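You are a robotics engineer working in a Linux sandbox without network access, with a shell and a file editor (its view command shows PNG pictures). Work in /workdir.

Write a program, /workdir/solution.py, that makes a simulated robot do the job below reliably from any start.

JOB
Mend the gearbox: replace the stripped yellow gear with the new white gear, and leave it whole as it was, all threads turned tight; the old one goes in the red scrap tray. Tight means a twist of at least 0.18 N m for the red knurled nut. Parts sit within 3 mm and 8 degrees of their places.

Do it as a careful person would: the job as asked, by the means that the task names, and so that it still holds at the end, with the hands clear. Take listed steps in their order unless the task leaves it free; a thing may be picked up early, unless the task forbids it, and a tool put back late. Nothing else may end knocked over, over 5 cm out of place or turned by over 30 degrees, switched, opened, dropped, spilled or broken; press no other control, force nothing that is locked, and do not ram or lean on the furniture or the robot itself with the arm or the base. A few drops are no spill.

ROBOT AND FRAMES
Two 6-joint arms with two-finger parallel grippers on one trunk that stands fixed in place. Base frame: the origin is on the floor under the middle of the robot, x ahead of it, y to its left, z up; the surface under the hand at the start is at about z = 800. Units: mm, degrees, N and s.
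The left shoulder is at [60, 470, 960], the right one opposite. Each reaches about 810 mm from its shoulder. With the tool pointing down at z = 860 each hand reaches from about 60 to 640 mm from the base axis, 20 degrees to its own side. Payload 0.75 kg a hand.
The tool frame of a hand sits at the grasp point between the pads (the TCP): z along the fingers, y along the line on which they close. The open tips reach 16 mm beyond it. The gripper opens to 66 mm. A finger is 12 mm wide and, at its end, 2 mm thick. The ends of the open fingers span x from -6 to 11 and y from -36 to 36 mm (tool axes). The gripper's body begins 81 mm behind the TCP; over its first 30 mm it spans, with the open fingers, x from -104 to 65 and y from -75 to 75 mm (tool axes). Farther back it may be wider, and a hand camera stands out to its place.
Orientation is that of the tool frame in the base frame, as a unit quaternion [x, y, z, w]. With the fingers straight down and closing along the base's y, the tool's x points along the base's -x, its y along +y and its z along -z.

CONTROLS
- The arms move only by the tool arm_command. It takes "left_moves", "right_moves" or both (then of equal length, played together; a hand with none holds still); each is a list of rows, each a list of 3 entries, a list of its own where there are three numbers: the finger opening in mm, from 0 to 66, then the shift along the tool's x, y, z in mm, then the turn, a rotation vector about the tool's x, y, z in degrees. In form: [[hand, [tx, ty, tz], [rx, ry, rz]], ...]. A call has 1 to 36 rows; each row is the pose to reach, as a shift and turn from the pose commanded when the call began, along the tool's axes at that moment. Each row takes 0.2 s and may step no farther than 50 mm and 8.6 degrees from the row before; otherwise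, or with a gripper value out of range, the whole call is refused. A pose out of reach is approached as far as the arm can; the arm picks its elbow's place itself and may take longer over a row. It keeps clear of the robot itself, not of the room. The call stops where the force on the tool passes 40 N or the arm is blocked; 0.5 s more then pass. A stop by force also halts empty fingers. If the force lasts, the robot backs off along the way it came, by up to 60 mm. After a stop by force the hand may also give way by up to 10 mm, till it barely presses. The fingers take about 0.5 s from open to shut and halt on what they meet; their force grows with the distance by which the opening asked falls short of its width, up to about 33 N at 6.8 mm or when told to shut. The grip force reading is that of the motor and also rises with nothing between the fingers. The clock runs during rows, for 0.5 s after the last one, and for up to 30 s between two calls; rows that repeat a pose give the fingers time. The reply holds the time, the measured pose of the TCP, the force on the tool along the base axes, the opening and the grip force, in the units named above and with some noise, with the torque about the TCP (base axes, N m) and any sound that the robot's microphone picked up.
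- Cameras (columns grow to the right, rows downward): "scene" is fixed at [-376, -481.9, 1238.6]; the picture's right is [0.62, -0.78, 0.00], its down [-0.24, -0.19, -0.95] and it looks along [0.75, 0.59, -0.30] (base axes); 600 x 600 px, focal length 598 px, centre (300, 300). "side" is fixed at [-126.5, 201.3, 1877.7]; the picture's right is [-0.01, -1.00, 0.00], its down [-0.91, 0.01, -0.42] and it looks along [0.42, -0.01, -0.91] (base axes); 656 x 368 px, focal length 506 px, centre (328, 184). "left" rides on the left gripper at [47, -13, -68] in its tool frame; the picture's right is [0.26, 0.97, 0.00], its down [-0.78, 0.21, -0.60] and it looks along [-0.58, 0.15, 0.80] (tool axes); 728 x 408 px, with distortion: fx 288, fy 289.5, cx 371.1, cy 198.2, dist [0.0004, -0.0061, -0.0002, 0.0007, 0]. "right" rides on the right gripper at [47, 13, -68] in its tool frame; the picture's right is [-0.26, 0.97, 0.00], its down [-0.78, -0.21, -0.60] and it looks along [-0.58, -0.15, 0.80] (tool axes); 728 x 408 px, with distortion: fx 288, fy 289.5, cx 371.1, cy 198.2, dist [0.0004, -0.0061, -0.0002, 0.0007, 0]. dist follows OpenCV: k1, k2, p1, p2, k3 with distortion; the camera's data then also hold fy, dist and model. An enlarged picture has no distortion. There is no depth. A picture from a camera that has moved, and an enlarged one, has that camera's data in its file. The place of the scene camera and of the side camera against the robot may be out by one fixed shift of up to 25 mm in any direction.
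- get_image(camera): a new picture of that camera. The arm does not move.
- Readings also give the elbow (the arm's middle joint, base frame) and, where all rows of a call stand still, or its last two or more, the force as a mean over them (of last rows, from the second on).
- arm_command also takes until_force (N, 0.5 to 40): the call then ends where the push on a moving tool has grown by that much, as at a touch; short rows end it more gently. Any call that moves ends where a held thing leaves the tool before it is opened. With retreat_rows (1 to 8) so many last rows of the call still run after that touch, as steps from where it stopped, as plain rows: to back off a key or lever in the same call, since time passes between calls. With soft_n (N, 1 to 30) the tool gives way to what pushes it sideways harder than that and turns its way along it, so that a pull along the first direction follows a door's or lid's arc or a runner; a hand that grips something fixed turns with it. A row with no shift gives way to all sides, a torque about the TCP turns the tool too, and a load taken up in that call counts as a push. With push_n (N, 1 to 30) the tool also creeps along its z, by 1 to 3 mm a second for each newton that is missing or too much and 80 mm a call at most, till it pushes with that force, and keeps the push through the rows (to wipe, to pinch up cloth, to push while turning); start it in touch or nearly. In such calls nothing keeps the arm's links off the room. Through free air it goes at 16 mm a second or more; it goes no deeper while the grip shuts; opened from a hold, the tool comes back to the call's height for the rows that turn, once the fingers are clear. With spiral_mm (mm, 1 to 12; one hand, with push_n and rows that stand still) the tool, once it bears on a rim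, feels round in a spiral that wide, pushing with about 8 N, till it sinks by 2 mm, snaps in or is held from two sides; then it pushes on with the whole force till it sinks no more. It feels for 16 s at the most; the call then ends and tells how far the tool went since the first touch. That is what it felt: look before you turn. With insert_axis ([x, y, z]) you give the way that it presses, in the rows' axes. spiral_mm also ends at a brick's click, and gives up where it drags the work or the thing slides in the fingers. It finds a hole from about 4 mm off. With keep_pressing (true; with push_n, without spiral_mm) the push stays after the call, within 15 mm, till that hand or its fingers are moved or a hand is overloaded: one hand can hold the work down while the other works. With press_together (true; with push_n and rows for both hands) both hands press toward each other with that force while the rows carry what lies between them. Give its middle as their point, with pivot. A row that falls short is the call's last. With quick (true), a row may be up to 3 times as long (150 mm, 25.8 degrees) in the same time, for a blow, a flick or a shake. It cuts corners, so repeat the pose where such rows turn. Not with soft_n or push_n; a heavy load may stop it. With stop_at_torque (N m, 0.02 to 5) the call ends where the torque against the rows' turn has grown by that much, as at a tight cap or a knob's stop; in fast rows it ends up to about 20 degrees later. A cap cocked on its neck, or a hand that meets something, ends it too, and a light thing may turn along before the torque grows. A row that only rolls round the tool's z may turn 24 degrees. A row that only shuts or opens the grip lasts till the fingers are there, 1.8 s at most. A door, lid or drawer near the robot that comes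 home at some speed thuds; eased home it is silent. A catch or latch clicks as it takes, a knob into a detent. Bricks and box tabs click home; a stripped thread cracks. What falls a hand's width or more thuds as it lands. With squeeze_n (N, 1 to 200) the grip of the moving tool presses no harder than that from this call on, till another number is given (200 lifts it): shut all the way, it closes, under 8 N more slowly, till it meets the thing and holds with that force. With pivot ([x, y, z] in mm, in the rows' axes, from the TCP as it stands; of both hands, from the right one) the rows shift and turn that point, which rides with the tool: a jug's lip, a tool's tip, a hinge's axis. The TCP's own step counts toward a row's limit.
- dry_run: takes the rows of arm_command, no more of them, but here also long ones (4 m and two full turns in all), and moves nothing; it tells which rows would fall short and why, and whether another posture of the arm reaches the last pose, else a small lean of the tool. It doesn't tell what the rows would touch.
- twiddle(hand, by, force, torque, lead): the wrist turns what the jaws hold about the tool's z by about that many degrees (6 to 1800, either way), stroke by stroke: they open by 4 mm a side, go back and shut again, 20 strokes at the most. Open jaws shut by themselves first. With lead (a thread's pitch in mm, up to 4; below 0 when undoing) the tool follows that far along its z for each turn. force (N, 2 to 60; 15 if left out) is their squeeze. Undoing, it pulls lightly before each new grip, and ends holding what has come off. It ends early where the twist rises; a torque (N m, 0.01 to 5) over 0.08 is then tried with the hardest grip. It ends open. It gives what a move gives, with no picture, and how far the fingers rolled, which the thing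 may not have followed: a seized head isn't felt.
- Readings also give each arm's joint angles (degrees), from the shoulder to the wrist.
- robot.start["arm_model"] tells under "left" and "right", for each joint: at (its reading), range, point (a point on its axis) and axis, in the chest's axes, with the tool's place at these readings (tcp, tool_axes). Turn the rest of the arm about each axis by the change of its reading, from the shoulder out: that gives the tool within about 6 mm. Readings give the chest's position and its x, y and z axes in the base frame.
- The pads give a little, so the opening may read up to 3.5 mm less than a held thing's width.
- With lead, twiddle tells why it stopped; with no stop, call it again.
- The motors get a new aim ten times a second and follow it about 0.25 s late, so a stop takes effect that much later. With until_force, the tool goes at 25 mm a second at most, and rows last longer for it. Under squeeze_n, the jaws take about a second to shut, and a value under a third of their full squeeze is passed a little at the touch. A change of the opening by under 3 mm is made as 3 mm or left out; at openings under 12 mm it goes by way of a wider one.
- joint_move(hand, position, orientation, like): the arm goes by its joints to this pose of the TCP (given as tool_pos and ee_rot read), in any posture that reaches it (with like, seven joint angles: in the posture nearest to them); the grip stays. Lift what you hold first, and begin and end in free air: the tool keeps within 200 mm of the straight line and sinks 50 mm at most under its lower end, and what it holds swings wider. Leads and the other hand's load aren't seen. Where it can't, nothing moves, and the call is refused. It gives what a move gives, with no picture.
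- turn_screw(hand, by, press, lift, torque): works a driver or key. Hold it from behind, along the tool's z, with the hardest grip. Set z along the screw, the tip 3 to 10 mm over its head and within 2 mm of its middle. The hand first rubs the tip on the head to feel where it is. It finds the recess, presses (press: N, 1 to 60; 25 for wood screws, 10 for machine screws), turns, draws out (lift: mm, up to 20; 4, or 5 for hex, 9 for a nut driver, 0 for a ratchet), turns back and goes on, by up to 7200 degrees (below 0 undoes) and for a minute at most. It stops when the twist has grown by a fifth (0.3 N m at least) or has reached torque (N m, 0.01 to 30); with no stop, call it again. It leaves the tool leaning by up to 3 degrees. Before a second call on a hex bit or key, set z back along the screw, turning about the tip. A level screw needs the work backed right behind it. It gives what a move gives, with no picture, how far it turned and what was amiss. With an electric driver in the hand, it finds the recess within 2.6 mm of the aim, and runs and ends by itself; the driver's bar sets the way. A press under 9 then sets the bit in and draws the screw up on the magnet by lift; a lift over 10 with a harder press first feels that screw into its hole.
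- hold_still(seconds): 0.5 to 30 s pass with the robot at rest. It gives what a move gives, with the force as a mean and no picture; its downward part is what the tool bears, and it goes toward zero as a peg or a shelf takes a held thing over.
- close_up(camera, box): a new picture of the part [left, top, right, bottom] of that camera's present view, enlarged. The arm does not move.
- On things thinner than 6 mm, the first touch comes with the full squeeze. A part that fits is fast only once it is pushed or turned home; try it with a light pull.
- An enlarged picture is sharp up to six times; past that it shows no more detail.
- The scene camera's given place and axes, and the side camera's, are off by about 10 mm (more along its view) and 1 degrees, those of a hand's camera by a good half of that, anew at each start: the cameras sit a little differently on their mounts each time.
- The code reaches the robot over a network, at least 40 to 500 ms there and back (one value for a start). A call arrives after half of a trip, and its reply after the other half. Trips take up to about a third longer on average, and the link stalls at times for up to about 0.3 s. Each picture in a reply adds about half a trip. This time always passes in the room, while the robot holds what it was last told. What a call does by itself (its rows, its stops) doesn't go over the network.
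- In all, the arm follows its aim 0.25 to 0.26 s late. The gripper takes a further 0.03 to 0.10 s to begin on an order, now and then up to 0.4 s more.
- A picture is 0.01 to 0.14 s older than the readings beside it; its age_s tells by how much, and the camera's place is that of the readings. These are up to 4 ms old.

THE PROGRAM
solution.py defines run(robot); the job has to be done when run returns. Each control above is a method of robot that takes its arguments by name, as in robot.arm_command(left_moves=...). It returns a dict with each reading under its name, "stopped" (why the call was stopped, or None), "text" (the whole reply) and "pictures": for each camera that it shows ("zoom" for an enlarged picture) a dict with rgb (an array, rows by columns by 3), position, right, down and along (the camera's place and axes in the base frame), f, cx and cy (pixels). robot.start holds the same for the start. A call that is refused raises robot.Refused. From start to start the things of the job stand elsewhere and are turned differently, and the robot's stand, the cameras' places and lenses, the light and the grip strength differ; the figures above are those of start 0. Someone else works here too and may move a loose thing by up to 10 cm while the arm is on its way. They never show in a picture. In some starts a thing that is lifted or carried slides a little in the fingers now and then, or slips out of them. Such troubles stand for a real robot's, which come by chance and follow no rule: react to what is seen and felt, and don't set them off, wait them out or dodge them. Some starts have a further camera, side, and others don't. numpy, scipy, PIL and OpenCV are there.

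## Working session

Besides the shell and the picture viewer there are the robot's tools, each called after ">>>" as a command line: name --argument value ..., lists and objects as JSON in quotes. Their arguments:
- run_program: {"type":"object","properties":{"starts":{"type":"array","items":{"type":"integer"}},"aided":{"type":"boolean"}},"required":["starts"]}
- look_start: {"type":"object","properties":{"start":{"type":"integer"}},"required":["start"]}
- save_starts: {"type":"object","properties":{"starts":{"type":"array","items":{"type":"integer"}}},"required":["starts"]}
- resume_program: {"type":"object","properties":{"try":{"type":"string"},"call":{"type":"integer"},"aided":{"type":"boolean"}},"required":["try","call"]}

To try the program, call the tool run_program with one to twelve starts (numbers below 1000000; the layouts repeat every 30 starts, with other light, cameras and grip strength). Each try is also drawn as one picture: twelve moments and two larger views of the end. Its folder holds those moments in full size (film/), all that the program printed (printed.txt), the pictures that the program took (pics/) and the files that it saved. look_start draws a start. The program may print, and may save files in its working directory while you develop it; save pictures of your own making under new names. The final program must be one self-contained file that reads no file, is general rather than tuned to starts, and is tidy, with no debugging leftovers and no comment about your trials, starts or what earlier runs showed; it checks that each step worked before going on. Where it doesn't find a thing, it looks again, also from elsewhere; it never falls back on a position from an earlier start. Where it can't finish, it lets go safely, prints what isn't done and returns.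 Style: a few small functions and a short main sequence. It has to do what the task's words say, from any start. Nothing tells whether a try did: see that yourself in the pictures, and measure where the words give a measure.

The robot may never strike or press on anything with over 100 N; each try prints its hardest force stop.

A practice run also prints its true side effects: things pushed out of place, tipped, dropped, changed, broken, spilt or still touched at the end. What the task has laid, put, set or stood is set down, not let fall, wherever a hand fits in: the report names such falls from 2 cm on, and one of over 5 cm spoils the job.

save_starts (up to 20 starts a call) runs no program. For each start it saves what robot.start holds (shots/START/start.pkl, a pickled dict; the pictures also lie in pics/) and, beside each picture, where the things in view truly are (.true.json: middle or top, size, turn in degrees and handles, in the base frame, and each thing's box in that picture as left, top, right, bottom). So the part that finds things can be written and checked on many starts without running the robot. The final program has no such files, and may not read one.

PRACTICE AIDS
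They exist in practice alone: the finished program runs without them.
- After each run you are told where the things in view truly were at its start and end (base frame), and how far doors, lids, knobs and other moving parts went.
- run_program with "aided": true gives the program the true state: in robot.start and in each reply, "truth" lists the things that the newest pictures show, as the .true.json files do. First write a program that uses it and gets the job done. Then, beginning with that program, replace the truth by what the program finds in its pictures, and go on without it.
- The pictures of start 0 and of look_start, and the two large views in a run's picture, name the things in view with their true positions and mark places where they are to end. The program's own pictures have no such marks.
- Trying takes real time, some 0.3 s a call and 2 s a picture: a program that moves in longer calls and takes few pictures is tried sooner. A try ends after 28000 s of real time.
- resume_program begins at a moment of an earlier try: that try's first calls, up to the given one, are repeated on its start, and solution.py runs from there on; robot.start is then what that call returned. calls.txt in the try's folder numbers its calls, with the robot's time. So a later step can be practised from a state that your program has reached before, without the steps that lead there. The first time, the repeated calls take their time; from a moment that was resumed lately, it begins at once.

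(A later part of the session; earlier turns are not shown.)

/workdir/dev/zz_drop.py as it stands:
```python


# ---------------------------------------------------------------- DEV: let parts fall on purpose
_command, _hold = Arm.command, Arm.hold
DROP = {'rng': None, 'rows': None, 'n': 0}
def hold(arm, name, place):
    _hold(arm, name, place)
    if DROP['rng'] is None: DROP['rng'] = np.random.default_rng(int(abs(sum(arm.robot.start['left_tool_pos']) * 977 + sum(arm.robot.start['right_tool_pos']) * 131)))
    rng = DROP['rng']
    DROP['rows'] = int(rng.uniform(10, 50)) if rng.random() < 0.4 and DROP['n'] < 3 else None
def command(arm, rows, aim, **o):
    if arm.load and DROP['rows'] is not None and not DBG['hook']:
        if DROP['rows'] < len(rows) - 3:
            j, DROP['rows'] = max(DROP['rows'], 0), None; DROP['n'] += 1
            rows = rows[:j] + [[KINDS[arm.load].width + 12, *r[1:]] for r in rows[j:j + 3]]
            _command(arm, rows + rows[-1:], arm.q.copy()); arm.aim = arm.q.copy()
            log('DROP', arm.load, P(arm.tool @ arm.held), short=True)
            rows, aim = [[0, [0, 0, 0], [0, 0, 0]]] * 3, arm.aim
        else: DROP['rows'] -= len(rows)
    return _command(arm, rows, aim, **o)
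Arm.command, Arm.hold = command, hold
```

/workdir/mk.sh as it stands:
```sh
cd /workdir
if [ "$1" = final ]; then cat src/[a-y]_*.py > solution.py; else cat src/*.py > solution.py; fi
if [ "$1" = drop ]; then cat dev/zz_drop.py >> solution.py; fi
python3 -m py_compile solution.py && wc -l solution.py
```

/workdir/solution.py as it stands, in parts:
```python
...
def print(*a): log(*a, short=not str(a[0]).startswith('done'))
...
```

>>> run_program --starts '[2,6,8,12,16,22]' --aided true

```text
start 2: the program ran to its end; ended at 724 s after 290 calls; force stops 12, the hardest at 48 N; side effects: none; picture: runs/037_start2/film.png
truly, at the start (base frame, mm): gearbox housing middle [361.0, -99.0, 854.0], turned -82.0 degrees; black gear middle [357.0, -70.0, 853.0], turned -82.0 degrees; white gear middle [309.0, 131.0, 818.0], turned 42.0 degrees; blue gear middle [365.0, -129.0, 871.0], turned -82.0 degrees; bridge bar middle [361.0, -99.0, 886.0], turned -82.0 degrees; red knurled nut middle [361.0, -99.0, 898.0], turned -82.0 degrees; stripped yellow gear middle [361.0, -99.0, 862.0], turned -82.0 degrees; scrap top [359.0, -337.0, 813.0], turned -88.0 degrees; plywood work board middle [330.0, -97.0, 804.0], turned -88.0 degrees; blue motor shaft middle [590.0, 64.0, 835.0], turned to 0.0 degrees (shut 0.0, open 360.0); red scrap tray middle [359.0, -337.0, 820.0], turned -88.0 degrees; blue turntable motor middle [607.0, 77.0, 817.0], turned 38.0 degrees; big cardboard offcut middle [545.0, 269.0, 802.0], turned -88.0 degrees; cardboard disc middle [649.0, -49.0, 804.0], turned -90.0 degrees; black cross connector middle [578.0, -212.0, 810.0], turned -74.0 degrees; super glue tube middle [549.0, -348.0, 805.0], turned 118.0 degrees
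truly, at the end (base frame, mm): gearbox housing middle [361.0, -98.0, 854.0], turned -82.0 degrees; black gear middle [357.0, -68.0, 853.0], turned -82.0 degrees; white gear middle [309.0, 131.0, 818.0], turned 42.0 degrees; blue gear middle [365.0, -128.0, 871.0], turned -80.0 degrees; bridge bar middle [303.0, -136.0, 813.0], turned -87.0 degrees; red knurled nut middle [275.0, -164.0, 817.0], turned -132.0 degrees; stripped yellow gear middle [361.0, -98.0, 862.0], turned -82.0 degrees; scrap top [359.0, -336.0, 813.0], turned -88.0 degrees; plywood work board middle [330.0, -96.0, 804.0], turned -88.0 degrees; red scrap tray middle [359.0, -336.0, 820.0], turned -88.0 degrees; gearbox leaflet middle [320.0, 491.0, 933.0], turned -89.0 degrees; black cross connector middle [578.0, -212.0, 810.0], turned -74.0 degrees; super glue tube middle [549.0, -348.0, 805.0], turned 118.0 degrees; super glue tube cap middle [576.0, -334.0, 806.0], turned 118.0 degrees; blue motor shaft middle [590.0, 64.0, 835.0], turned to 0.0 degrees (shut 0.0, open 360.0); cardboard disc middle [649.0, -49.0, 804.0], turned -90.0 degrees
truly, parts that move: blue motor shaft turns from 0 (shut) to 360 (open) degrees: 0 at the start, 0 to 0 on the way, 0 at the end
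117  DROP (26.1 -48.3 98.5 y1.9 t0.0) T(303 -137 809 y-87 t180 @117)
185   STOPPED stopped in row 7 (right hand): the force on the tool passed its limit at 40 N (the readings are 
186   STOPPED stopped in row 8 (right hand): the force on the tool passed its limit at 41 N (the readings are 
187   STOPPED stopped in row 9 (right hand): the force on the tool passed its limit at 42 N (the readings are 
212   STOPPED stopped in row 7 (right hand): the force on the tool passed its limit at 43 N (the readings are 
214   STOPPED stopped in row 5 (right hand): the force on the tool passed its limit at 46 N (the readings are 
215   STOPPED stopped in row 6 (right hand): the force on the tool passed its limit at 48 N (the readings are 
216   STOPPED stopped in row 6 (right hand): the force on the tool passed its limit at 42 N (the readings are 
227   STOPPED stopped in row 6 (right hand): the force on the tool passed its limit at 42 N (the readings are 
228   STOPPED stopped in row 7 (right hand): the force on the tool passed its limit at 41 N (the readings are 
229   STOPPED stopped in row 6 (right hand): the force on the tool passed its limit at 42 N (the readings are 
230   STOPPED stopped in row 9 (right hand): the force on the tool passed its limit at 42 N (the readings are 
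231   STOPPED stopped in row 8 (right hand): the force on the tool passed its limit at 40 N (the readings are 
290  stopped it does not work, try after try T(303 -136 809 y-87 t180 @290)
290  calls 290 pictures 64 real 846 s cpu 91

start 6: the program ran to its end; ended at 811 s after 294 calls; force stops 0; side effects: none; picture: runs/037_start6/film.png
truly, at the start (base frame, mm): gearbox housing middle [307.0, -191.0, 854.0], turned -77.0 degrees; black gear middle [301.0, -161.0, 853.0], turned -77.0 degrees; white gear middle [299.0, 76.0, 818.0], turned 95.0 degrees; blue gear middle [314.0, -220.0, 871.0], turned -77.0 degrees; bridge bar middle [307.0, -191.0, 886.0], turned -77.0 degrees; red knurled nut middle [307.0, -191.0, 898.0], turned -77.0 degrees; stripped yellow gear middle [307.0, -191.0, 862.0], turned -77.0 degrees; scrap top [343.0, -350.0, 813.0], turned -92.0 degrees; gearbox leaflet middle [334.0, 492.0, 933.0], turned -92.0 degrees; red scrap tray middle [343.0, -350.0, 820.0], turned -92.0 degrees; super glue tube middle [549.0, -348.0, 805.0], turned 118.0 degrees; plywood work board middle [331.0, -110.0, 804.0], turned -92.0 degrees; super glue tube cap middle [576.0, -334.0, 806.0], turned 118.0 degrees; big cardboard offcut middle [545.0, 269.0, 802.0], turned -88.0 degrees; pencil middle [575.0, -475.0, 804.0], turned -76.0 degrees; black cross connector middle [578.0, -212.0, 810.0], turned -74.0 degrees
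truly, at the end (base frame, mm): gearbox housing middle [308.0, -190.0, 854.0], turned -77.0 degrees; black gear middle [301.0, -161.0, 853.0], turned -77.0 degrees; white gear middle [299.0, 76.0, 818.0], turned 95.0 degrees; blue gear middle [315.0, -220.0, 871.0], turned -77.0 degrees; bridge bar middle [378.0, -186.0, 813.0], turned -76.0 degrees; red knurled nut middle [393.0, -45.0, 817.0], turned -109.0 degrees; stripped yellow gear middle [308.0, -190.0, 862.0], turned -77.0 degrees; scrap top [343.0, -350.0, 813.0], turned -92.0 degrees; plywood work board middle [331.0, -109.0, 804.0], turned -92.0 degrees; red scrap tray middle [343.0, -350.0, 820.0], turned -92.0 degrees; black cross connector middle [578.0, -212.0, 810.0], turned -74.0 degrees; super glue tube middle [549.0, -348.0, 805.0], turned 118.0 degrees; gearbox leaflet middle [334.0, 492.0, 933.0], turned -92.0 degrees; super glue tube cap middle [576.0, -334.0, 806.0], turned 118.0 degrees; cardboard disc middle [649.0, -49.0, 804.0], turned -90.0 degrees; blue motor shaft middle [590.0, 64.0, 835.0], turned to 0.0 degrees (shut 0.0, open 360.0)
truly, parts that move: blue motor shaft turns from 0 (shut) to 360 (open) degrees: 0 at the start, 0 to 0 on the way, 0 at the end
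119  DROP (-17.1 44.6 104.3 y-1.8 t0.0) T(399 -155 809 y-82 t0 @119)
140  DROP (15.4 42.4 96.9 y2.1 t0.0) T(375 -187 809 y-77 t180 @140)
294  stopped it does not work, try after try T(378 -186 809 y-76 t180 @294)
294  calls 294 pictures 70 real 843 s cpu 99

start 8: the program ran to its end; ended at 772 s after 317 calls; force stops 0; side effects: none; picture: runs/037_start8/film.png
truly, at the start (base frame, mm): gearbox housing middle [341.0, -28.0, 854.0], turned -93.0 degrees; black gear middle [342.0, 2.0, 853.0], turned -93.0 degrees; white gear middle [352.0, 131.0, 818.0], turned -37.0 degrees; blue gear middle [339.0, -58.0, 871.0], turned -93.0 degrees; bridge bar middle [341.0, -28.0, 886.0], turned -93.0 degrees; red knurled nut middle [341.0, -28.0, 898.0], turned -93.0 degrees; stripped yellow gear middle [341.0, -28.0, 862.0], turned -93.0 degrees; scrap top [404.0, -271.0, 813.0], turned -88.0 degrees; plywood work board middle [376.0, -31.0, 804.0], turned -88.0 degrees; red scrap tray middle [404.0, -271.0, 820.0], turned -88.0 degrees; blue motor shaft middle [640.0, 114.0, 835.0], turned to 0.0 degrees (shut 0.0, open 360.0); blue turntable motor middle [657.0, 127.0, 817.0], turned 38.0 degrees; big cardboard offcut middle [595.0, 319.0, 802.0], turned -88.0 degrees; super glue tube middle [599.0, -298.0, 805.0], turned 118.0 degrees; black cross connector middle [628.0, -162.0, 810.0], turned -74.0 degrees; super glue tube cap middle [626.0, -284.0, 806.0], turned 118.0 degrees
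truly, at the end (base frame, mm): gearbox housing middle [340.0, -27.0, 854.0], turned -92.0 degrees; black gear middle [341.0, 3.0, 853.0], turned -92.0 degrees; white gear middle [352.0, 131.0, 818.0], turned -37.0 degrees; blue gear middle [339.0, -57.0, 871.0], turned -92.0 degrees; bridge bar middle [405.0, -55.0, 813.0], turned -90.0 degrees; red knurled nut middle [441.0, -139.0, 817.0], turned 164.0 degrees; stripped yellow gear middle [340.0, -27.0, 862.0], turned -92.0 degrees; scrap top [404.0, -271.0, 813.0], turned -88.0 degrees; plywood work board middle [376.0, -31.0, 804.0], turned -88.0 degrees; red scrap tray middle [404.0, -271.0, 820.0], turned -88.0 degrees; black cross connector middle [628.0, -162.0, 810.0], turned -74.0 degrees; gearbox leaflet middle [380.0, 545.0, 933.0], turned -89.0 degrees; cardboard disc middle [699.0, 1.0, 804.0], turned -90.0 degrees; super glue tube middle [599.0, -298.0, 805.0], turned 118.0 degrees; blue turntable motor middle [657.0, 127.0, 817.0], turned 38.0 degrees; middle black plastic scrap middle [735.0, -288.0, 801.0], turned -115.0 degrees
truly, parts that move: blue motor shaft turns from 0 (shut) to 360 (open) degrees: 0 at the start, 0 to 0 on the way, 0 at the end
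122  DROP (30.6 46.3 105.2 y-0.5 t0.0) T(410 -60 809 y-109 t180 @122)
146  DROP (24.4 47.6 104.1 y-3.1 t0.0) T(409 -54 809 y-89 t0 @146)
317  stopped it does not work, try after try T(405 -55 809 y-90 t0 @317)
317  calls 317 pictures 69 real 786 s cpu 97

start 12: the program ran to its end; ended at 596 s after 261 calls; force stops 0; side effects: none; picture: runs/037_start12/film.png
truly, at the start (base frame, mm): gearbox housing middle [343.0, -57.0, 854.0], turned -106.0 degrees; black gear middle [351.0, -28.0, 853.0], turned -106.0 degrees; white gear middle [305.0, 145.0, 818.0], turned 18.0 degrees; blue gear middle [335.0, -86.0, 871.0], turned -106.0 degrees; bridge bar middle [343.0, -57.0, 886.0], turned -106.0 degrees; red knurled nut middle [343.0, -57.0, 898.0], turned -106.0 degrees; stripped yellow gear middle [343.0, -57.0, 862.0], turned -106.0 degrees; scrap top [339.0, -268.0, 813.0], turned -91.0 degrees; red scrap tray middle [339.0, -268.0, 820.0], turned -91.0 degrees; plywood work board middle [323.0, -27.0, 804.0], turned -91.0 degrees; super glue tube middle [549.0, -298.0, 805.0], turned 118.0 degrees; super glue tube cap middle [576.0, -284.0, 806.0], turned 118.0 degrees; black cross connector middle [578.0, -162.0, 810.0], turned -74.0 degrees; blue motor shaft middle [590.0, 114.0, 835.0], turned to 0.0 degrees (shut 0.0, open 360.0); pencil middle [575.0, -425.0, 804.0], turned -76.0 degrees; blue turntable motor middle [607.0, 127.0, 817.0], turned 38.0 degrees
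truly, at the end (base frame, mm): gearbox housing middle [343.0, -57.0, 854.0], turned -106.0 degrees; black gear middle [352.0, -28.0, 853.0], turned -106.0 degrees; white gear middle [305.0, 145.0, 818.0], turned 18.0 degrees; blue gear middle [335.0, -86.0, 871.0], turned -106.0 degrees; bridge bar middle [410.0, -113.0, 820.0], turned -109.0 degrees; red knurled nut middle [260.0, 57.0, 817.0], turned -32.0 degrees; stripped yellow gear middle [344.0, -57.0, 862.0], turned -106.0 degrees; scrap top [339.0, -268.0, 813.0], turned -91.0 degrees; plywood work board middle [323.0, -27.0, 804.0], turned -91.0 degrees; red scrap tray middle [339.0, -268.0, 820.0], turned -91.0 degrees; black cross connector middle [578.0, -162.0, 810.0], turned -74.0 degrees; super glue tube middle [549.0, -298.0, 805.0], turned 118.0 degrees; super glue tube cap middle [576.0, -284.0, 806.0], turned 118.0 degrees; gearbox leaflet middle [338.0, 538.0, 933.0], turned -91.0 degrees; cardboard disc middle [649.0, 1.0, 804.0], turned -90.0 degrees; blue motor shaft middle [590.0, 114.0, 835.0], turned to 0.0 degrees (shut 0.0, open 360.0)
truly, parts that move: blue motor shaft turns from 0 (shut) to 360 (open) degrees: 0 at the start, 0 to 0 on the way, 0 at the end
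120  DROP (32.2 40.7 82.1 y-3.4 t0.0) T(396 -108 809 y-109 t180 @120)
166   MISSING bar [('take', 1043), ('reach_round', 1033)]
175   MISSING bar [('take', 1043), ('reach_round', 1033)]
184   MISSING bar [('take', 1043), ('reach_round', 1033)]
193   MISSING bar [('take', 1043), ('reach_round', 1033)]
202   MISSING bar [('take', 1043), ('reach_round', 1033)]
211   MISSING bar [('take', 1043), ('reach_round', 1033)]
219   MISSING bar [('take', 1043), ('reach_round', 1033)]
228   MISSING bar [('take', 1043), ('reach_round', 1033)]
237   MISSING bar [('take', 1043), ('reach_round', 1033)]
246   MISSING bar [('take', 1043), ('reach_round', 1033)]
255   MISSING bar [('take', 1043), ('reach_round', 1033)]
261  stopped it does not work, try after try T(410 -113 809 y-109 t90 @261)
261  calls 261 pictures 83 real 661 s cpu 109

start 16: the program ran to its end; ended at 301 s after 128 calls; force stops 0; side effects: none; picture: runs/037_start16/film.png
truly, at the start (base frame, mm): gearbox housing middle [391.0, -62.0, 854.0], turned -118.0 degrees; black gear middle [406.0, -35.0, 853.0], turned -118.0 degrees; white gear middle [343.0, 182.0, 818.0], turned 104.0 degrees; blue gear middle [377.0, -88.0, 871.0], turned -118.0 degrees; bridge bar middle [391.0, -62.0, 886.0], turned -118.0 degrees; red knurled nut middle [391.0, -62.0, 898.0], turned -118.0 degrees; stripped yellow gear middle [391.0, -62.0, 862.0], turned -118.0 degrees; scrap top [405.0, -240.0, 813.0], turned -90.0 degrees; plywood work board middle [385.0, 0.0, 804.0], turned -90.0 degrees; red scrap tray middle [405.0, -240.0, 820.0], turned -90.0 degrees; blue motor shaft middle [640.0, 114.0, 835.0], turned to 0.0 degrees (shut 0.0, open 360.0); super glue tube middle [599.0, -298.0, 805.0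], turned 118.0 degrees; black cross connector middle [628.0, -162.0, 810.0], turned -74.0 degrees; blue turntable motor middle [657.0, 127.0, 817.0], turned 38.0 degrees; super glue tube cap middle [626.0, -284.0, 806.0], turned 118.0 degrees
truly, at the end (base frame, mm): gearbox housing middle [392.0, -61.0, 854.0], turned -118.0 degrees; black gear middle [406.0, -35.0, 853.0], turned -118.0 degrees; white gear middle [343.0, 182.0, 818.0], turned 104.0 degrees; blue gear middle [378.0, -88.0, 871.0], turned -118.0 degrees; bridge bar middle [467.0, -62.0, 813.0], turned -114.0 degrees; red knurled nut middle [322.0, -355.0, 808.0], turned -133.0 degrees; stripped yellow gear middle [392.0, -62.0, 862.0], turned -119.0 degrees; scrap top [405.0, -240.0, 813.0], turned -90.0 degrees; plywood work board middle [385.0, 0.0, 804.0], turned -90.0 degrees; red scrap tray middle [405.0, -240.0, 820.0], turned -90.0 degrees; black cross connector middle [628.0, -162.0, 810.0], turned -74.0 degrees; blue motor shaft middle [640.0, 114.0, 835.0], turned to 0.0 degrees (shut 0.0, open 360.0); cardboard disc middle [699.0, 1.0, 804.0], turned -90.0 degrees; super glue tube middle [599.0, -298.0, 805.0], turned 118.0 degrees; blue turntable motor middle [657.0, 127.0, 817.0], turned 38.0 degrees; gearbox leaflet middle [387.0, 550.0, 933.0], turned -89.0 degrees
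truly, parts that move: blue motor shaft turns from 0 (shut) to 360 (open) degrees: 0 at the start, 0 to 0 on the way, 0 at the end
122  DROP (-30.4 44.5 106.2 y2.7 t0.0) T(467 -62 809 y-114 t180 @122)
128  stopped no hand reaches the bar T(467 -62 809 y-114 t180 @128)
128  calls 128 pictures 40 real 408 s cpu 52

start 22: the program ran to its end; ended at 749 s after 301 calls; force stops 0; side effects: none; picture: runs/037_start22/film.png
truly, at the start (base frame, mm): gearbox housing middle [343.0, -88.0, 854.0], turned -78.0 degrees; black gear middle [337.0, -59.0, 853.0], turned -78.0 degrees; white gear middle [302.0, 179.0, 818.0], turned -39.0 degrees; blue gear middle [349.0, -117.0, 871.0], turned -78.0 degrees; bridge bar middle [343.0, -88.0, 886.0], turned -78.0 degrees; red knurled nut middle [343.0, -88.0, 898.0], turned -78.0 degrees; stripped yellow gear middle [343.0, -88.0, 862.0], turned -78.0 degrees; scrap top [469.0, -94.0, 813.0], turned 91.0 degrees; plywood work board middle [374.0, -29.0, 804.0], turned -89.0 degrees; red scrap tray middle [469.0, -94.0, 820.0], turned 91.0 degrees; blue motor shaft middle [640.0, 114.0, 835.0], turned to 0.0 degrees (shut 0.0, open 360.0); blue turntable motor middle [657.0, 127.0, 817.0], turned 38.0 degrees; super glue tube middle [599.0, -298.0, 805.0], turned 118.0 degrees; black cross connector middle [628.0, -162.0, 810.0], turned -74.0 degrees; super glue tube cap middle [626.0, -284.0, 806.0], turned 118.0 degrees; big cardboard offcut middle [595.0, 319.0, 802.0], turned -88.0 degrees
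truly, at the end (base frame, mm): gearbox housing middle [343.0, -88.0, 854.0], turned -78.0 degrees; black gear middle [337.0, -59.0, 853.0], turned -78.0 degrees; white gear middle [302.0, 179.0, 818.0], turned -39.0 degrees; blue gear middle [349.0, -117.0, 871.0], turned -78.0 degrees; bridge bar middle [399.0, -43.0, 813.0], turned -83.0 degrees; red knurled nut middle [425.0, -234.0, 817.0], turned -167.0 degrees; stripped yellow gear middle [343.0, -88.0, 862.0], turned -78.0 degrees; scrap top [485.0, -96.0, 812.0], turned 84.0 degrees; plywood work board middle [374.0, -29.0, 804.0], turned -89.0 degrees; red scrap tray middle [486.0, -96.0, 819.0], turned 84.0 degrees; black cross connector middle [628.0, -162.0, 810.0], turned -74.0 degrees; blue motor shaft middle [640.0, 114.0, 835.0], turned to 0.0 degrees (shut 0.0, open 360.0); gearbox leaflet middle [383.0, 523.0, 933.0], turned -88.0 degrees; blue turntable motor middle [657.0, 127.0, 817.0], turned 38.0 degrees; cardboard disc middle [699.0, 1.0, 804.0], turned -90.0 degrees; super glue tube middle [599.0, -298.0, 805.0], turned 118.0 degrees
truly, parts that move: blue motor shaft turns from 0 (shut) to 360 (open) degrees: 0 at the start, 0 to 0 on the way, 0 at the end
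120  DROP (-34.8 43.8 96.0 y-4.0 t0.0) T(397 -44 809 y-83 t180 @120)
301  stopped it does not work, try after try T(399 -43 809 y-83 t180 @301)
301  calls 301 pictures 64 real 766 s cpu 92
```

```bash
cd /workdir && ls runs | tail -3 && tail -5 solution.py | cut -c1-120 && for s in 6 22; do echo "== $s"; grep -A8 "drag_bar" runs/037_start$s/log.txt | grep -v level | cut -c1-150 | head -26; done
```

```text
037_start22
037_start6
037_start8
        n = [0]
        for k in range(5):
            persist(bench, lambda b: n[0] > k or edge_drop(b, rng, n))
        persist(bench, carry, 'bar', 'ground'); print('all recovered')
    except Stuck as e: print('stopped', e, true_of('bar'))
== 6
146  drag_bar bar(377.6 -182.6 808.1 y-76.8 t0.0)T(375 -187 809 y-77 t180 @146)
151   move err [ 0.8  0.1  5.3  0.1 -0.  -0.1] F[ 0.3 -0.5  7.1] M-0.03 w0.0 slack 136
152   move err [ 0.1 -0.6  0.1 -0.2  0.1 -0.2] F[-0.6 -0.7 -0.3] M-0.00 w0.0 slack 119
153   move err [ 0.6 -0.  -1.8 -0.1 -0.2  0. ] F[ 5.2  4.2 -0.7] M0.03 w0.0 slack 110
153  hunt bar
156   candidates -> bar 1.21[ 378 -184  103]
158   spots grey 1.22[ 378 -182  103]
158   find -> bar 0.76 (377.7 -182.6 808.0 y-76.8 t0.1) d[-0.3 -0.6 -1. ]
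158   look_at -> bar True (377.7 -182.6 808.0 y-76.8 t0.0) T(375 -187 809 y-77 t180 @158)
--
158  drag_bar bar(377.7 -182.6 808.0 y-76.8 t0.0)T(375 -187 809 y-77 t180 @158)
163   move err [ 0.5 -0.1  5.4  0.1 -0.3 -0. ] F[ 0.5 -0.3  5. ] M-0.08 w0.0 slack 136
164   move err [-0.4 -0.1  1.8 -0.1 -0.1  0.1] F[-3.  -2.7 -0.6] M-0.04 w0.0 slack 118
165   move err [ 1.2  0.5 -0.5  0.2 -0.3  0.2] F[ 6.1  4.7 -0.7] M0.08 w0.0 slack 110
165  hunt bar
168   candidates -> bar 1.22[ 378 -182  103]
170   spots grey 1.20[ 378 -182  103]
170   find -> bar 0.76 (377.7 -182.5 808.0 y-76.8 t0.0) d[-0.3 -0.5 -1. ]
170   look_at -> bar True (377.7 -182.5 808.0 y-76.8 t0.0) T(375 -187 809 y-77 t180 @170)
--
170  drag_bar bar(377.7 -182.5 808.0 y-76.8 t0.0)T(375 -187 809 y-77 t180 @170)
176   move err [ 1.   0.6  5.4  0.2 -0.1 -0. ] F[ 0.7 -0.6  4.4] M-0.03 w0.0 slack 136
177   move err [-0.4  0.3  1.6 -0.2  0.1 -0. ] F[-1.1 -1.5  0.6] M0.01 w0.0 slack 118
178   move err [-0.1  0.1  1.1 -0.2  0.1 -0. ] F[-1.1 -0.8 -1.1] M0.03 w0.0 slack 110
178  hunt bar
181   candidates -> bar 1.23[ 378 -182  103]
== 22
126  drag_bar bar(395.4 -44.9 808.4 y-82.8 t0.0)T(397 -44 809 y-83 t180 @126)
134   move err [-0.4  1.1  5.3  0.3  0.1  0.2] F[-4.2 -5.   2. ] M-0.04 w0.0 slack 23
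135   move err [-2.   1.8  6.6  0.3 -0.   0.4] F[-12.2 -12.3   1.3] M0.02 w0.0 slack 8
136   move err [-0.2  1.4  1.2  0.2 -0.2 -0.1] F[7.2 8.6 1.4] M-0.05 w0.0 slack 1
136  hunt bar
139   candidates -> bar 1.03[392 -44  96]
142   spots grey 1.03[396 -48  96]
142   find -> bar 0.92 (394.5 -46.6 808.5 y-82.8 t0.3) d[-1.5  1.4 -0.5]
142   look_at -> bar True (394.5 -46.6 808.5 y-82.8 t0.0) T(397 -44 809 y-83 t180 @142)
--
142  drag_bar bar(394.5 -46.6 808.5 y-82.8 t0.0)T(397 -44 809 y-83 t180 @142)
145   move err [ -0.    0.3 -11.9  -0.5   0.4  -0.1] F[ 8.2  9.6 -1.4] M-0.06 w0.0 slack 3
147   move err [-0.1 -0.8  7.2  0.1 -0.1  0. ] F[ -8.3 -11.    0.4] M-0.08 w0.0 slack 25
148   move err [-3.8  3.3  6.8  0.  -0.3  0.5] F[-8.3 -8.   1.1] M0.04 w0.0 slack 10
149   move err [-1.1  0.8  0.9 -0.3 -0.1  0.1] F[-1.2  0.  -1.5] M-0.02 w0.0 slack 3
149  hunt bar
152   candidates -> bar 1.08[392 -44  96]
155   spots grey 1.06[394 -46  96]
155   find -> bar 0.93 (394.5 -46.3 808.3 y-82.9 t0.3) d[ 0.5 -0.3 -0.7]
--
155  drag_bar bar(394.5 -46.3 808.3 y-82.9 t0.0)T(397 -44 809 y-83 t180 @155)
161   move err [ 0.5  0.1  5.7  0.2 -0.2 -0.1] F[-1.7 -2.7  4.2] M-0.02 w0.0 slack 25
162   move err [-0.9  1.9  1.7  0.   0.1  0.1] F[-1.5 -0.4  0.1] M-0.03 w0.0 slack 10
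163   move err [ 0.6  1.8 -0.5  0.1 -0.1  0.1] F[8.2 8.8 1.5] M-0.04 w0.0 slack 3
163  hunt bar
166   candidates -> bar 1.10[394 -46  96]
```

```bash
cd /workdir && for s in 2 8 12; do echo "== $s"; awk '$1>=117' runs/037_start$s/log.txt | grep -v level | cut -c1-150 | grep -A7 "drag_bar" | head -20; done; echo; awk '$1>=135 && $1<=176' runs/037_start12/log.txt | cut -c1-150 | head -40
```

```text
== 2
122  drag_bar bar(306.5 -132.0 799.5 y-87.1 t0.0)T(303 -137 809 y-87 t180 @122)
129   move err [ 2.1  2.  14.9  0.6 -0.8  0.1] F[-6.3 -6.8 25.8] M0.01 w0.0 slack 213
130   move err [20.8  2.8 15.3  2.1 -2.6 -1. ] F[ 7.6  1.4 13. ] M0.09 w0.0 slack 224
131   move err [ 0.6 -0.3 -1.1  0.1 -0.2  0.3] F[ 1.6  0.6 -0.5] M0.02 w0.0 slack 214
131  hunt bar
134   candidates -> bar 1.04[ 304 -136   93]
137   spots grey 1.04[ 304 -136   93]
137   find -> bar 0.75 (306.5 -132.4 799.7 y92.9 t0.3) d[ 2.5  3.6 -9.3]
--
137  drag_bar bar(306.5 -132.4 799.7 y92.9 t0.0)T(304 -137 809 y-87 t180 @137)
142   move err [ 2.2  2.8 14.8  0.9 -0.9 -0. ] F[-7.  -8.7 23.8] M-0.07 w0.0 slack 214
143   move err [21.   3.8 15.1  2.1 -2.4 -0.8] F[ 8.   2.4 11.3] M0.13 w0.0 slack 224
144   move err [ 1.   0.1  0.8  0.  -0.  -0.1] F[ 0.9  0.6 -0.2] M0.04 w0.0 slack 215
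144  hunt bar
147   candidates -> bar 1.04[ 304 -136   93]
150   spots grey 1.05[ 304 -136   93]
150   find -> bar 0.73 (304.1 -135.7 808.7 y93.0 t0.7) d[ 0.1  0.3 -0.3]
--
150  drag_bar bar(304.1 -135.7 808.7 y93.0 t0.0)T(304 -137 809 y-87 t180 @150)
155   move err [ 0.3  1.6  5.9  0.4 -0.2  0. ] F[-3.5 -2.3  9.8] M-0.07 w0.0 slack 216
== 8
154  drag_bar bar(407.7 -49.6 808.7 y-88.6 t0.0)T(409 -54 809 y-89 t0 @154)
159   move err [ 0.9  1.3  7.7  0.5 -0.3 -0.2] F[-5.1 -7.   4. ] M-0.06 w0.0 slack 82
160   move err [ 9.9 -0.3  8.5  1.3 -1.3 -0.5] F[3.1 0.3 1.3] M0.00 w0.0 slack 94
161   move err [-0.4 -0.  -1.8 -0.1 -0.  -0.1] F[ 0.9  0.1 -0.8] M-0.08 w0.0 slack 87
161  hunt bar
164   candidates -> bar 1.14[408 -50  91]
167   spots grey 1.16[408 -48  91]
167   find -> bar 0.70 (407.5 -49.7 808.3 y91.3 t1.0) d[-0.5 -1.7 -0.7]
--
167  drag_bar bar(407.5 -49.7 808.3 y91.3 t0.0)T(408 -54 809 y-89 t0 @167)
172   move err [ 1.3  1.2  8.1  0.3 -0.5  0.1] F[-3.6 -4.3  5.4] M0.10 w0.0 slack 82
173   move err [10.2 -0.5  8.9  1.  -1.3 -0.4] F[ 1.4 -1.6  0.4] M-0.05 w0.0 slack 94
174   move err [-0.2 -0.1 -0.5 -0.  -0.1 -0.3] F[-1.2 -1.9 -2.9] M-0.07 w0.0 slack 87
174  hunt bar
177   candidates -> bar 1.14[408 -50  88] 0.30[350  84  83]
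180   spots grey 1.14[408 -50  91]
180   find -> bar 0.67 (407.1 -49.7 808.7 y91.1 t1.0) d[-0.9  0.3 -0.3]
--
180  drag_bar bar(407.1 -49.7 808.7 y91.1 t0.0)T(408 -54 809 y-89 t0 @180)
185   move err [ 1.9  1.8  7.7  0.4 -0.5 -0.2] F[0.5 0.8 6.4] M0.03 w0.0 slack 83
== 12
126  drag_bar bar(388.5 -108.9 808.3 y-108.9 t0.0)T(396 -108 809 y-109 t180 @126)
131   move err [ 0.5 -0.3  7.3  0.3 -0.1  0.2] F[-6.2 -6.2  5. ] M-0.05 w0.0 slack 80
132   move err [-0.5 -0.6  1.3 -0.1  0.2  0.2] F[-7.2 -5.8  0.7] M0.06 w0.0 slack 70
133   move err [ 0.2  0.2 -3.  -0.1  0.2  0.2] F[ 2.9  2.8 -2. ] M0.08 w0.0 slack 63
133  hunt bar
136   candidates -> bar 0.64[ 406 -114   75] 0.61[478  88  75]
139   spots grey 0.59[ 406 -112   75]
139   find -> bar 0.45 (402.0 -112.6 796.9 y-108.8 t0.1) d[ -4.   -0.6 -12.1]

136   candidates -> bar 0.64[ 406 -114   75] 0.61[478  88  75]
139   spots grey 0.59[ 406 -112   75]
139   find -> bar 0.45 (402.0 -112.6 796.9 y-108.8 t0.1) d[ -4.   -0.6 -12.1]
139   look_at -> bar False (407.4 -115.4 808.3 y-108.9 t0.0) T(410 -113 809 y-109 t90 @139)
142   spots grey
142   look_at -> bar False (407.4 -115.4 808.3 y-108.9 t0.0) T(410 -113 809 y-109 t90 @142)
145   candidates -> bar 0.78[316  46 126]
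148   spots grey
148   look_at -> bar False (407.4 -115.4 808.3 y-108.9 t0.0) T(410 -113 809 y-109 t90 @148)
151   candidates -> bar 0.77[420  82  73] 0.38[306 -56  75]
154   spots grey
154   look_at -> bar False (407.4 -115.4 808.3 y-108.9 t0.0) T(410 -113 809 y-109 t90 @154)
157   spots grey
157   look_at -> bar False (407.4 -115.4 808.3 y-108.9 t0.0) T(410 -113 809 y-109 t90 @157)
160   candidates -> bar 0.68[ 412 -116   70]
163   spots grey 0.57[ 406 -114   75]
163   find -> bar 0.52 (410.9 -119.2 811.7 y-108.8 t0.2) d[ 4.9 -5.2  2.7]
163   look_at -> bar True (410.9 -119.2 811.7 y-108.8 t0.0) T(410 -113 809 y-109 t90 @163)
163  hunt -> (410.9 -119.2 811.7 y-108.8 t0.0)T(410 -113 809 y-109 t90 @163)
163  take bar right tool (411.9 -116.4 828.7 y-108.8 t0.0) T(410 -113 809 y-109 t90 @163)
166   spots grey 0.39[ 410 -108   70]
166   MISSING bar [('take', 1043), ('reach_round', 1033)]
166  hunt bar
169   candidates -> bar 0.61[ 408 -116   73]
172   spots grey 0.54[ 408 -116   70]
172   find -> bar 0.62 (410.1 -117.1 818.9 y-108.8 t0.2) d[ 2.1 -1.1  9.9]
172   look_at -> bar True (410.1 -117.1 818.9 y-108.8 t0.0) T(410 -113 809 y-109 t90 @172)
172  hunt -> (410.1 -117.1 818.9 y-108.8 t0.0)T(410 -113 809 y-109 t90 @172)
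172  take bar right tool (410.7 -115.3 836.1 y-108.8 t5.0) T(410 -113 809 y-109 t90 @172)
175   spots grey 0.36[ 408 -112   70]
175   MISSING bar [('take', 1043), ('reach_round', 1033)]
175  hunt bar
```

```bash
cd /workdir && cp -r src dev/src_v17_drag_abandoned && cp dev/src_v16/*.py src/ && diff -r src dev/src_v16 && sh mk.sh final && awk 'length>128 {print FNR": "length}' solution.py; echo ---; grep -nE "DBG|debug|truth|open\(|pickle|import |print\(" solution.py; echo ---; python3 -m pyflakes solution.py 2>&1 | head; python3 - <<'E'
import ast,re
s=open('/workdir/solution.py').read(); t=ast.parse(s)
names=[n.name for n in ast.walk(t) if isinstance(n,(ast.FunctionDef,ast.ClassDef))]
print('defined once, never used:',[n for n in names if len(re.findall(r'\b'+n+r'\b',s))==1])
print('longest functions:',sorted(((n.end_lineno-n.lineno+1,n.name) for n in ast.walk(t) if isinstance(n,ast.FunctionDef)),reverse=True)[:6])
E
```

```text
1298 solution.py
---
6:from collections import namedtuple
8:import cv2
9:import numpy as np
10:from numpy.linalg import inv, norm
11:from scipy.spatial import ConvexHull
12:from scipy.spatial.transform import Rotation
1281:            print('could not clear away:', error)
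1294:            print('done:', text)
1296:            print(f'stopped: {error}. Not done:', '; '.join(text for text, *_ in steps[k:]))
---
python3.13: No module named pyflakes
defined once, never used: []
longest functions: [(23, 'fit'), (22, 'colour_spots'), (21, 'survey'), (20, 'set_down'), (19, 'sight'), (19, 'housing_shape')]
```

```bash
cd /workdir && ls; wc -l solution.py; python3 -m py_compile solution.py && echo ok; head -40 solution.py; ls runs | tail -5
```

```text
__pycache__
dev
mk.sh
old
pics
runs
shots
solution.py
src
start0
view
1298 solution.py
ok
"""Mend the gearbox: take it apart, scrap the yellow gear, fit the white one and build it up again.

Things are found by colour and then measured by fitting their edges in the hand cameras' pictures.
Units are mm and degrees; poses are 4 x 4 matrices in the base frame.
"""
from collections import namedtuple

import cv2
import numpy as np
from numpy.linalg import inv, norm
from scipy.spatial import ConvexHull
from scipy.spatial.transform import Rotation


class Missing(Exception):
    """Things are not as they were thought to be; if one is named, it has to be looked for round a place."""

    def __init__(self, name=None, place=None):
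        self.name, self.place = name, place


class Stuck(Exception):
    """The job cannot go on."""


# ---------------------------------------------------------------- poses

def pose(shift=(0, 0, 0), turn=(0, 0, 0)):
    m = np.eye(4)
    m[:3, :3], m[:3, 3] = Rotation.from_rotvec(turn, degrees=True).as_matrix(), shift
    return m


def flat(x, y, z, yaw=0.0):
    return pose((x, y, z), (0, 0, yaw))


def up(height):
    return pose((0, 0, height))

037_start16
037_start2
037_start22
037_start6
037_start8
```

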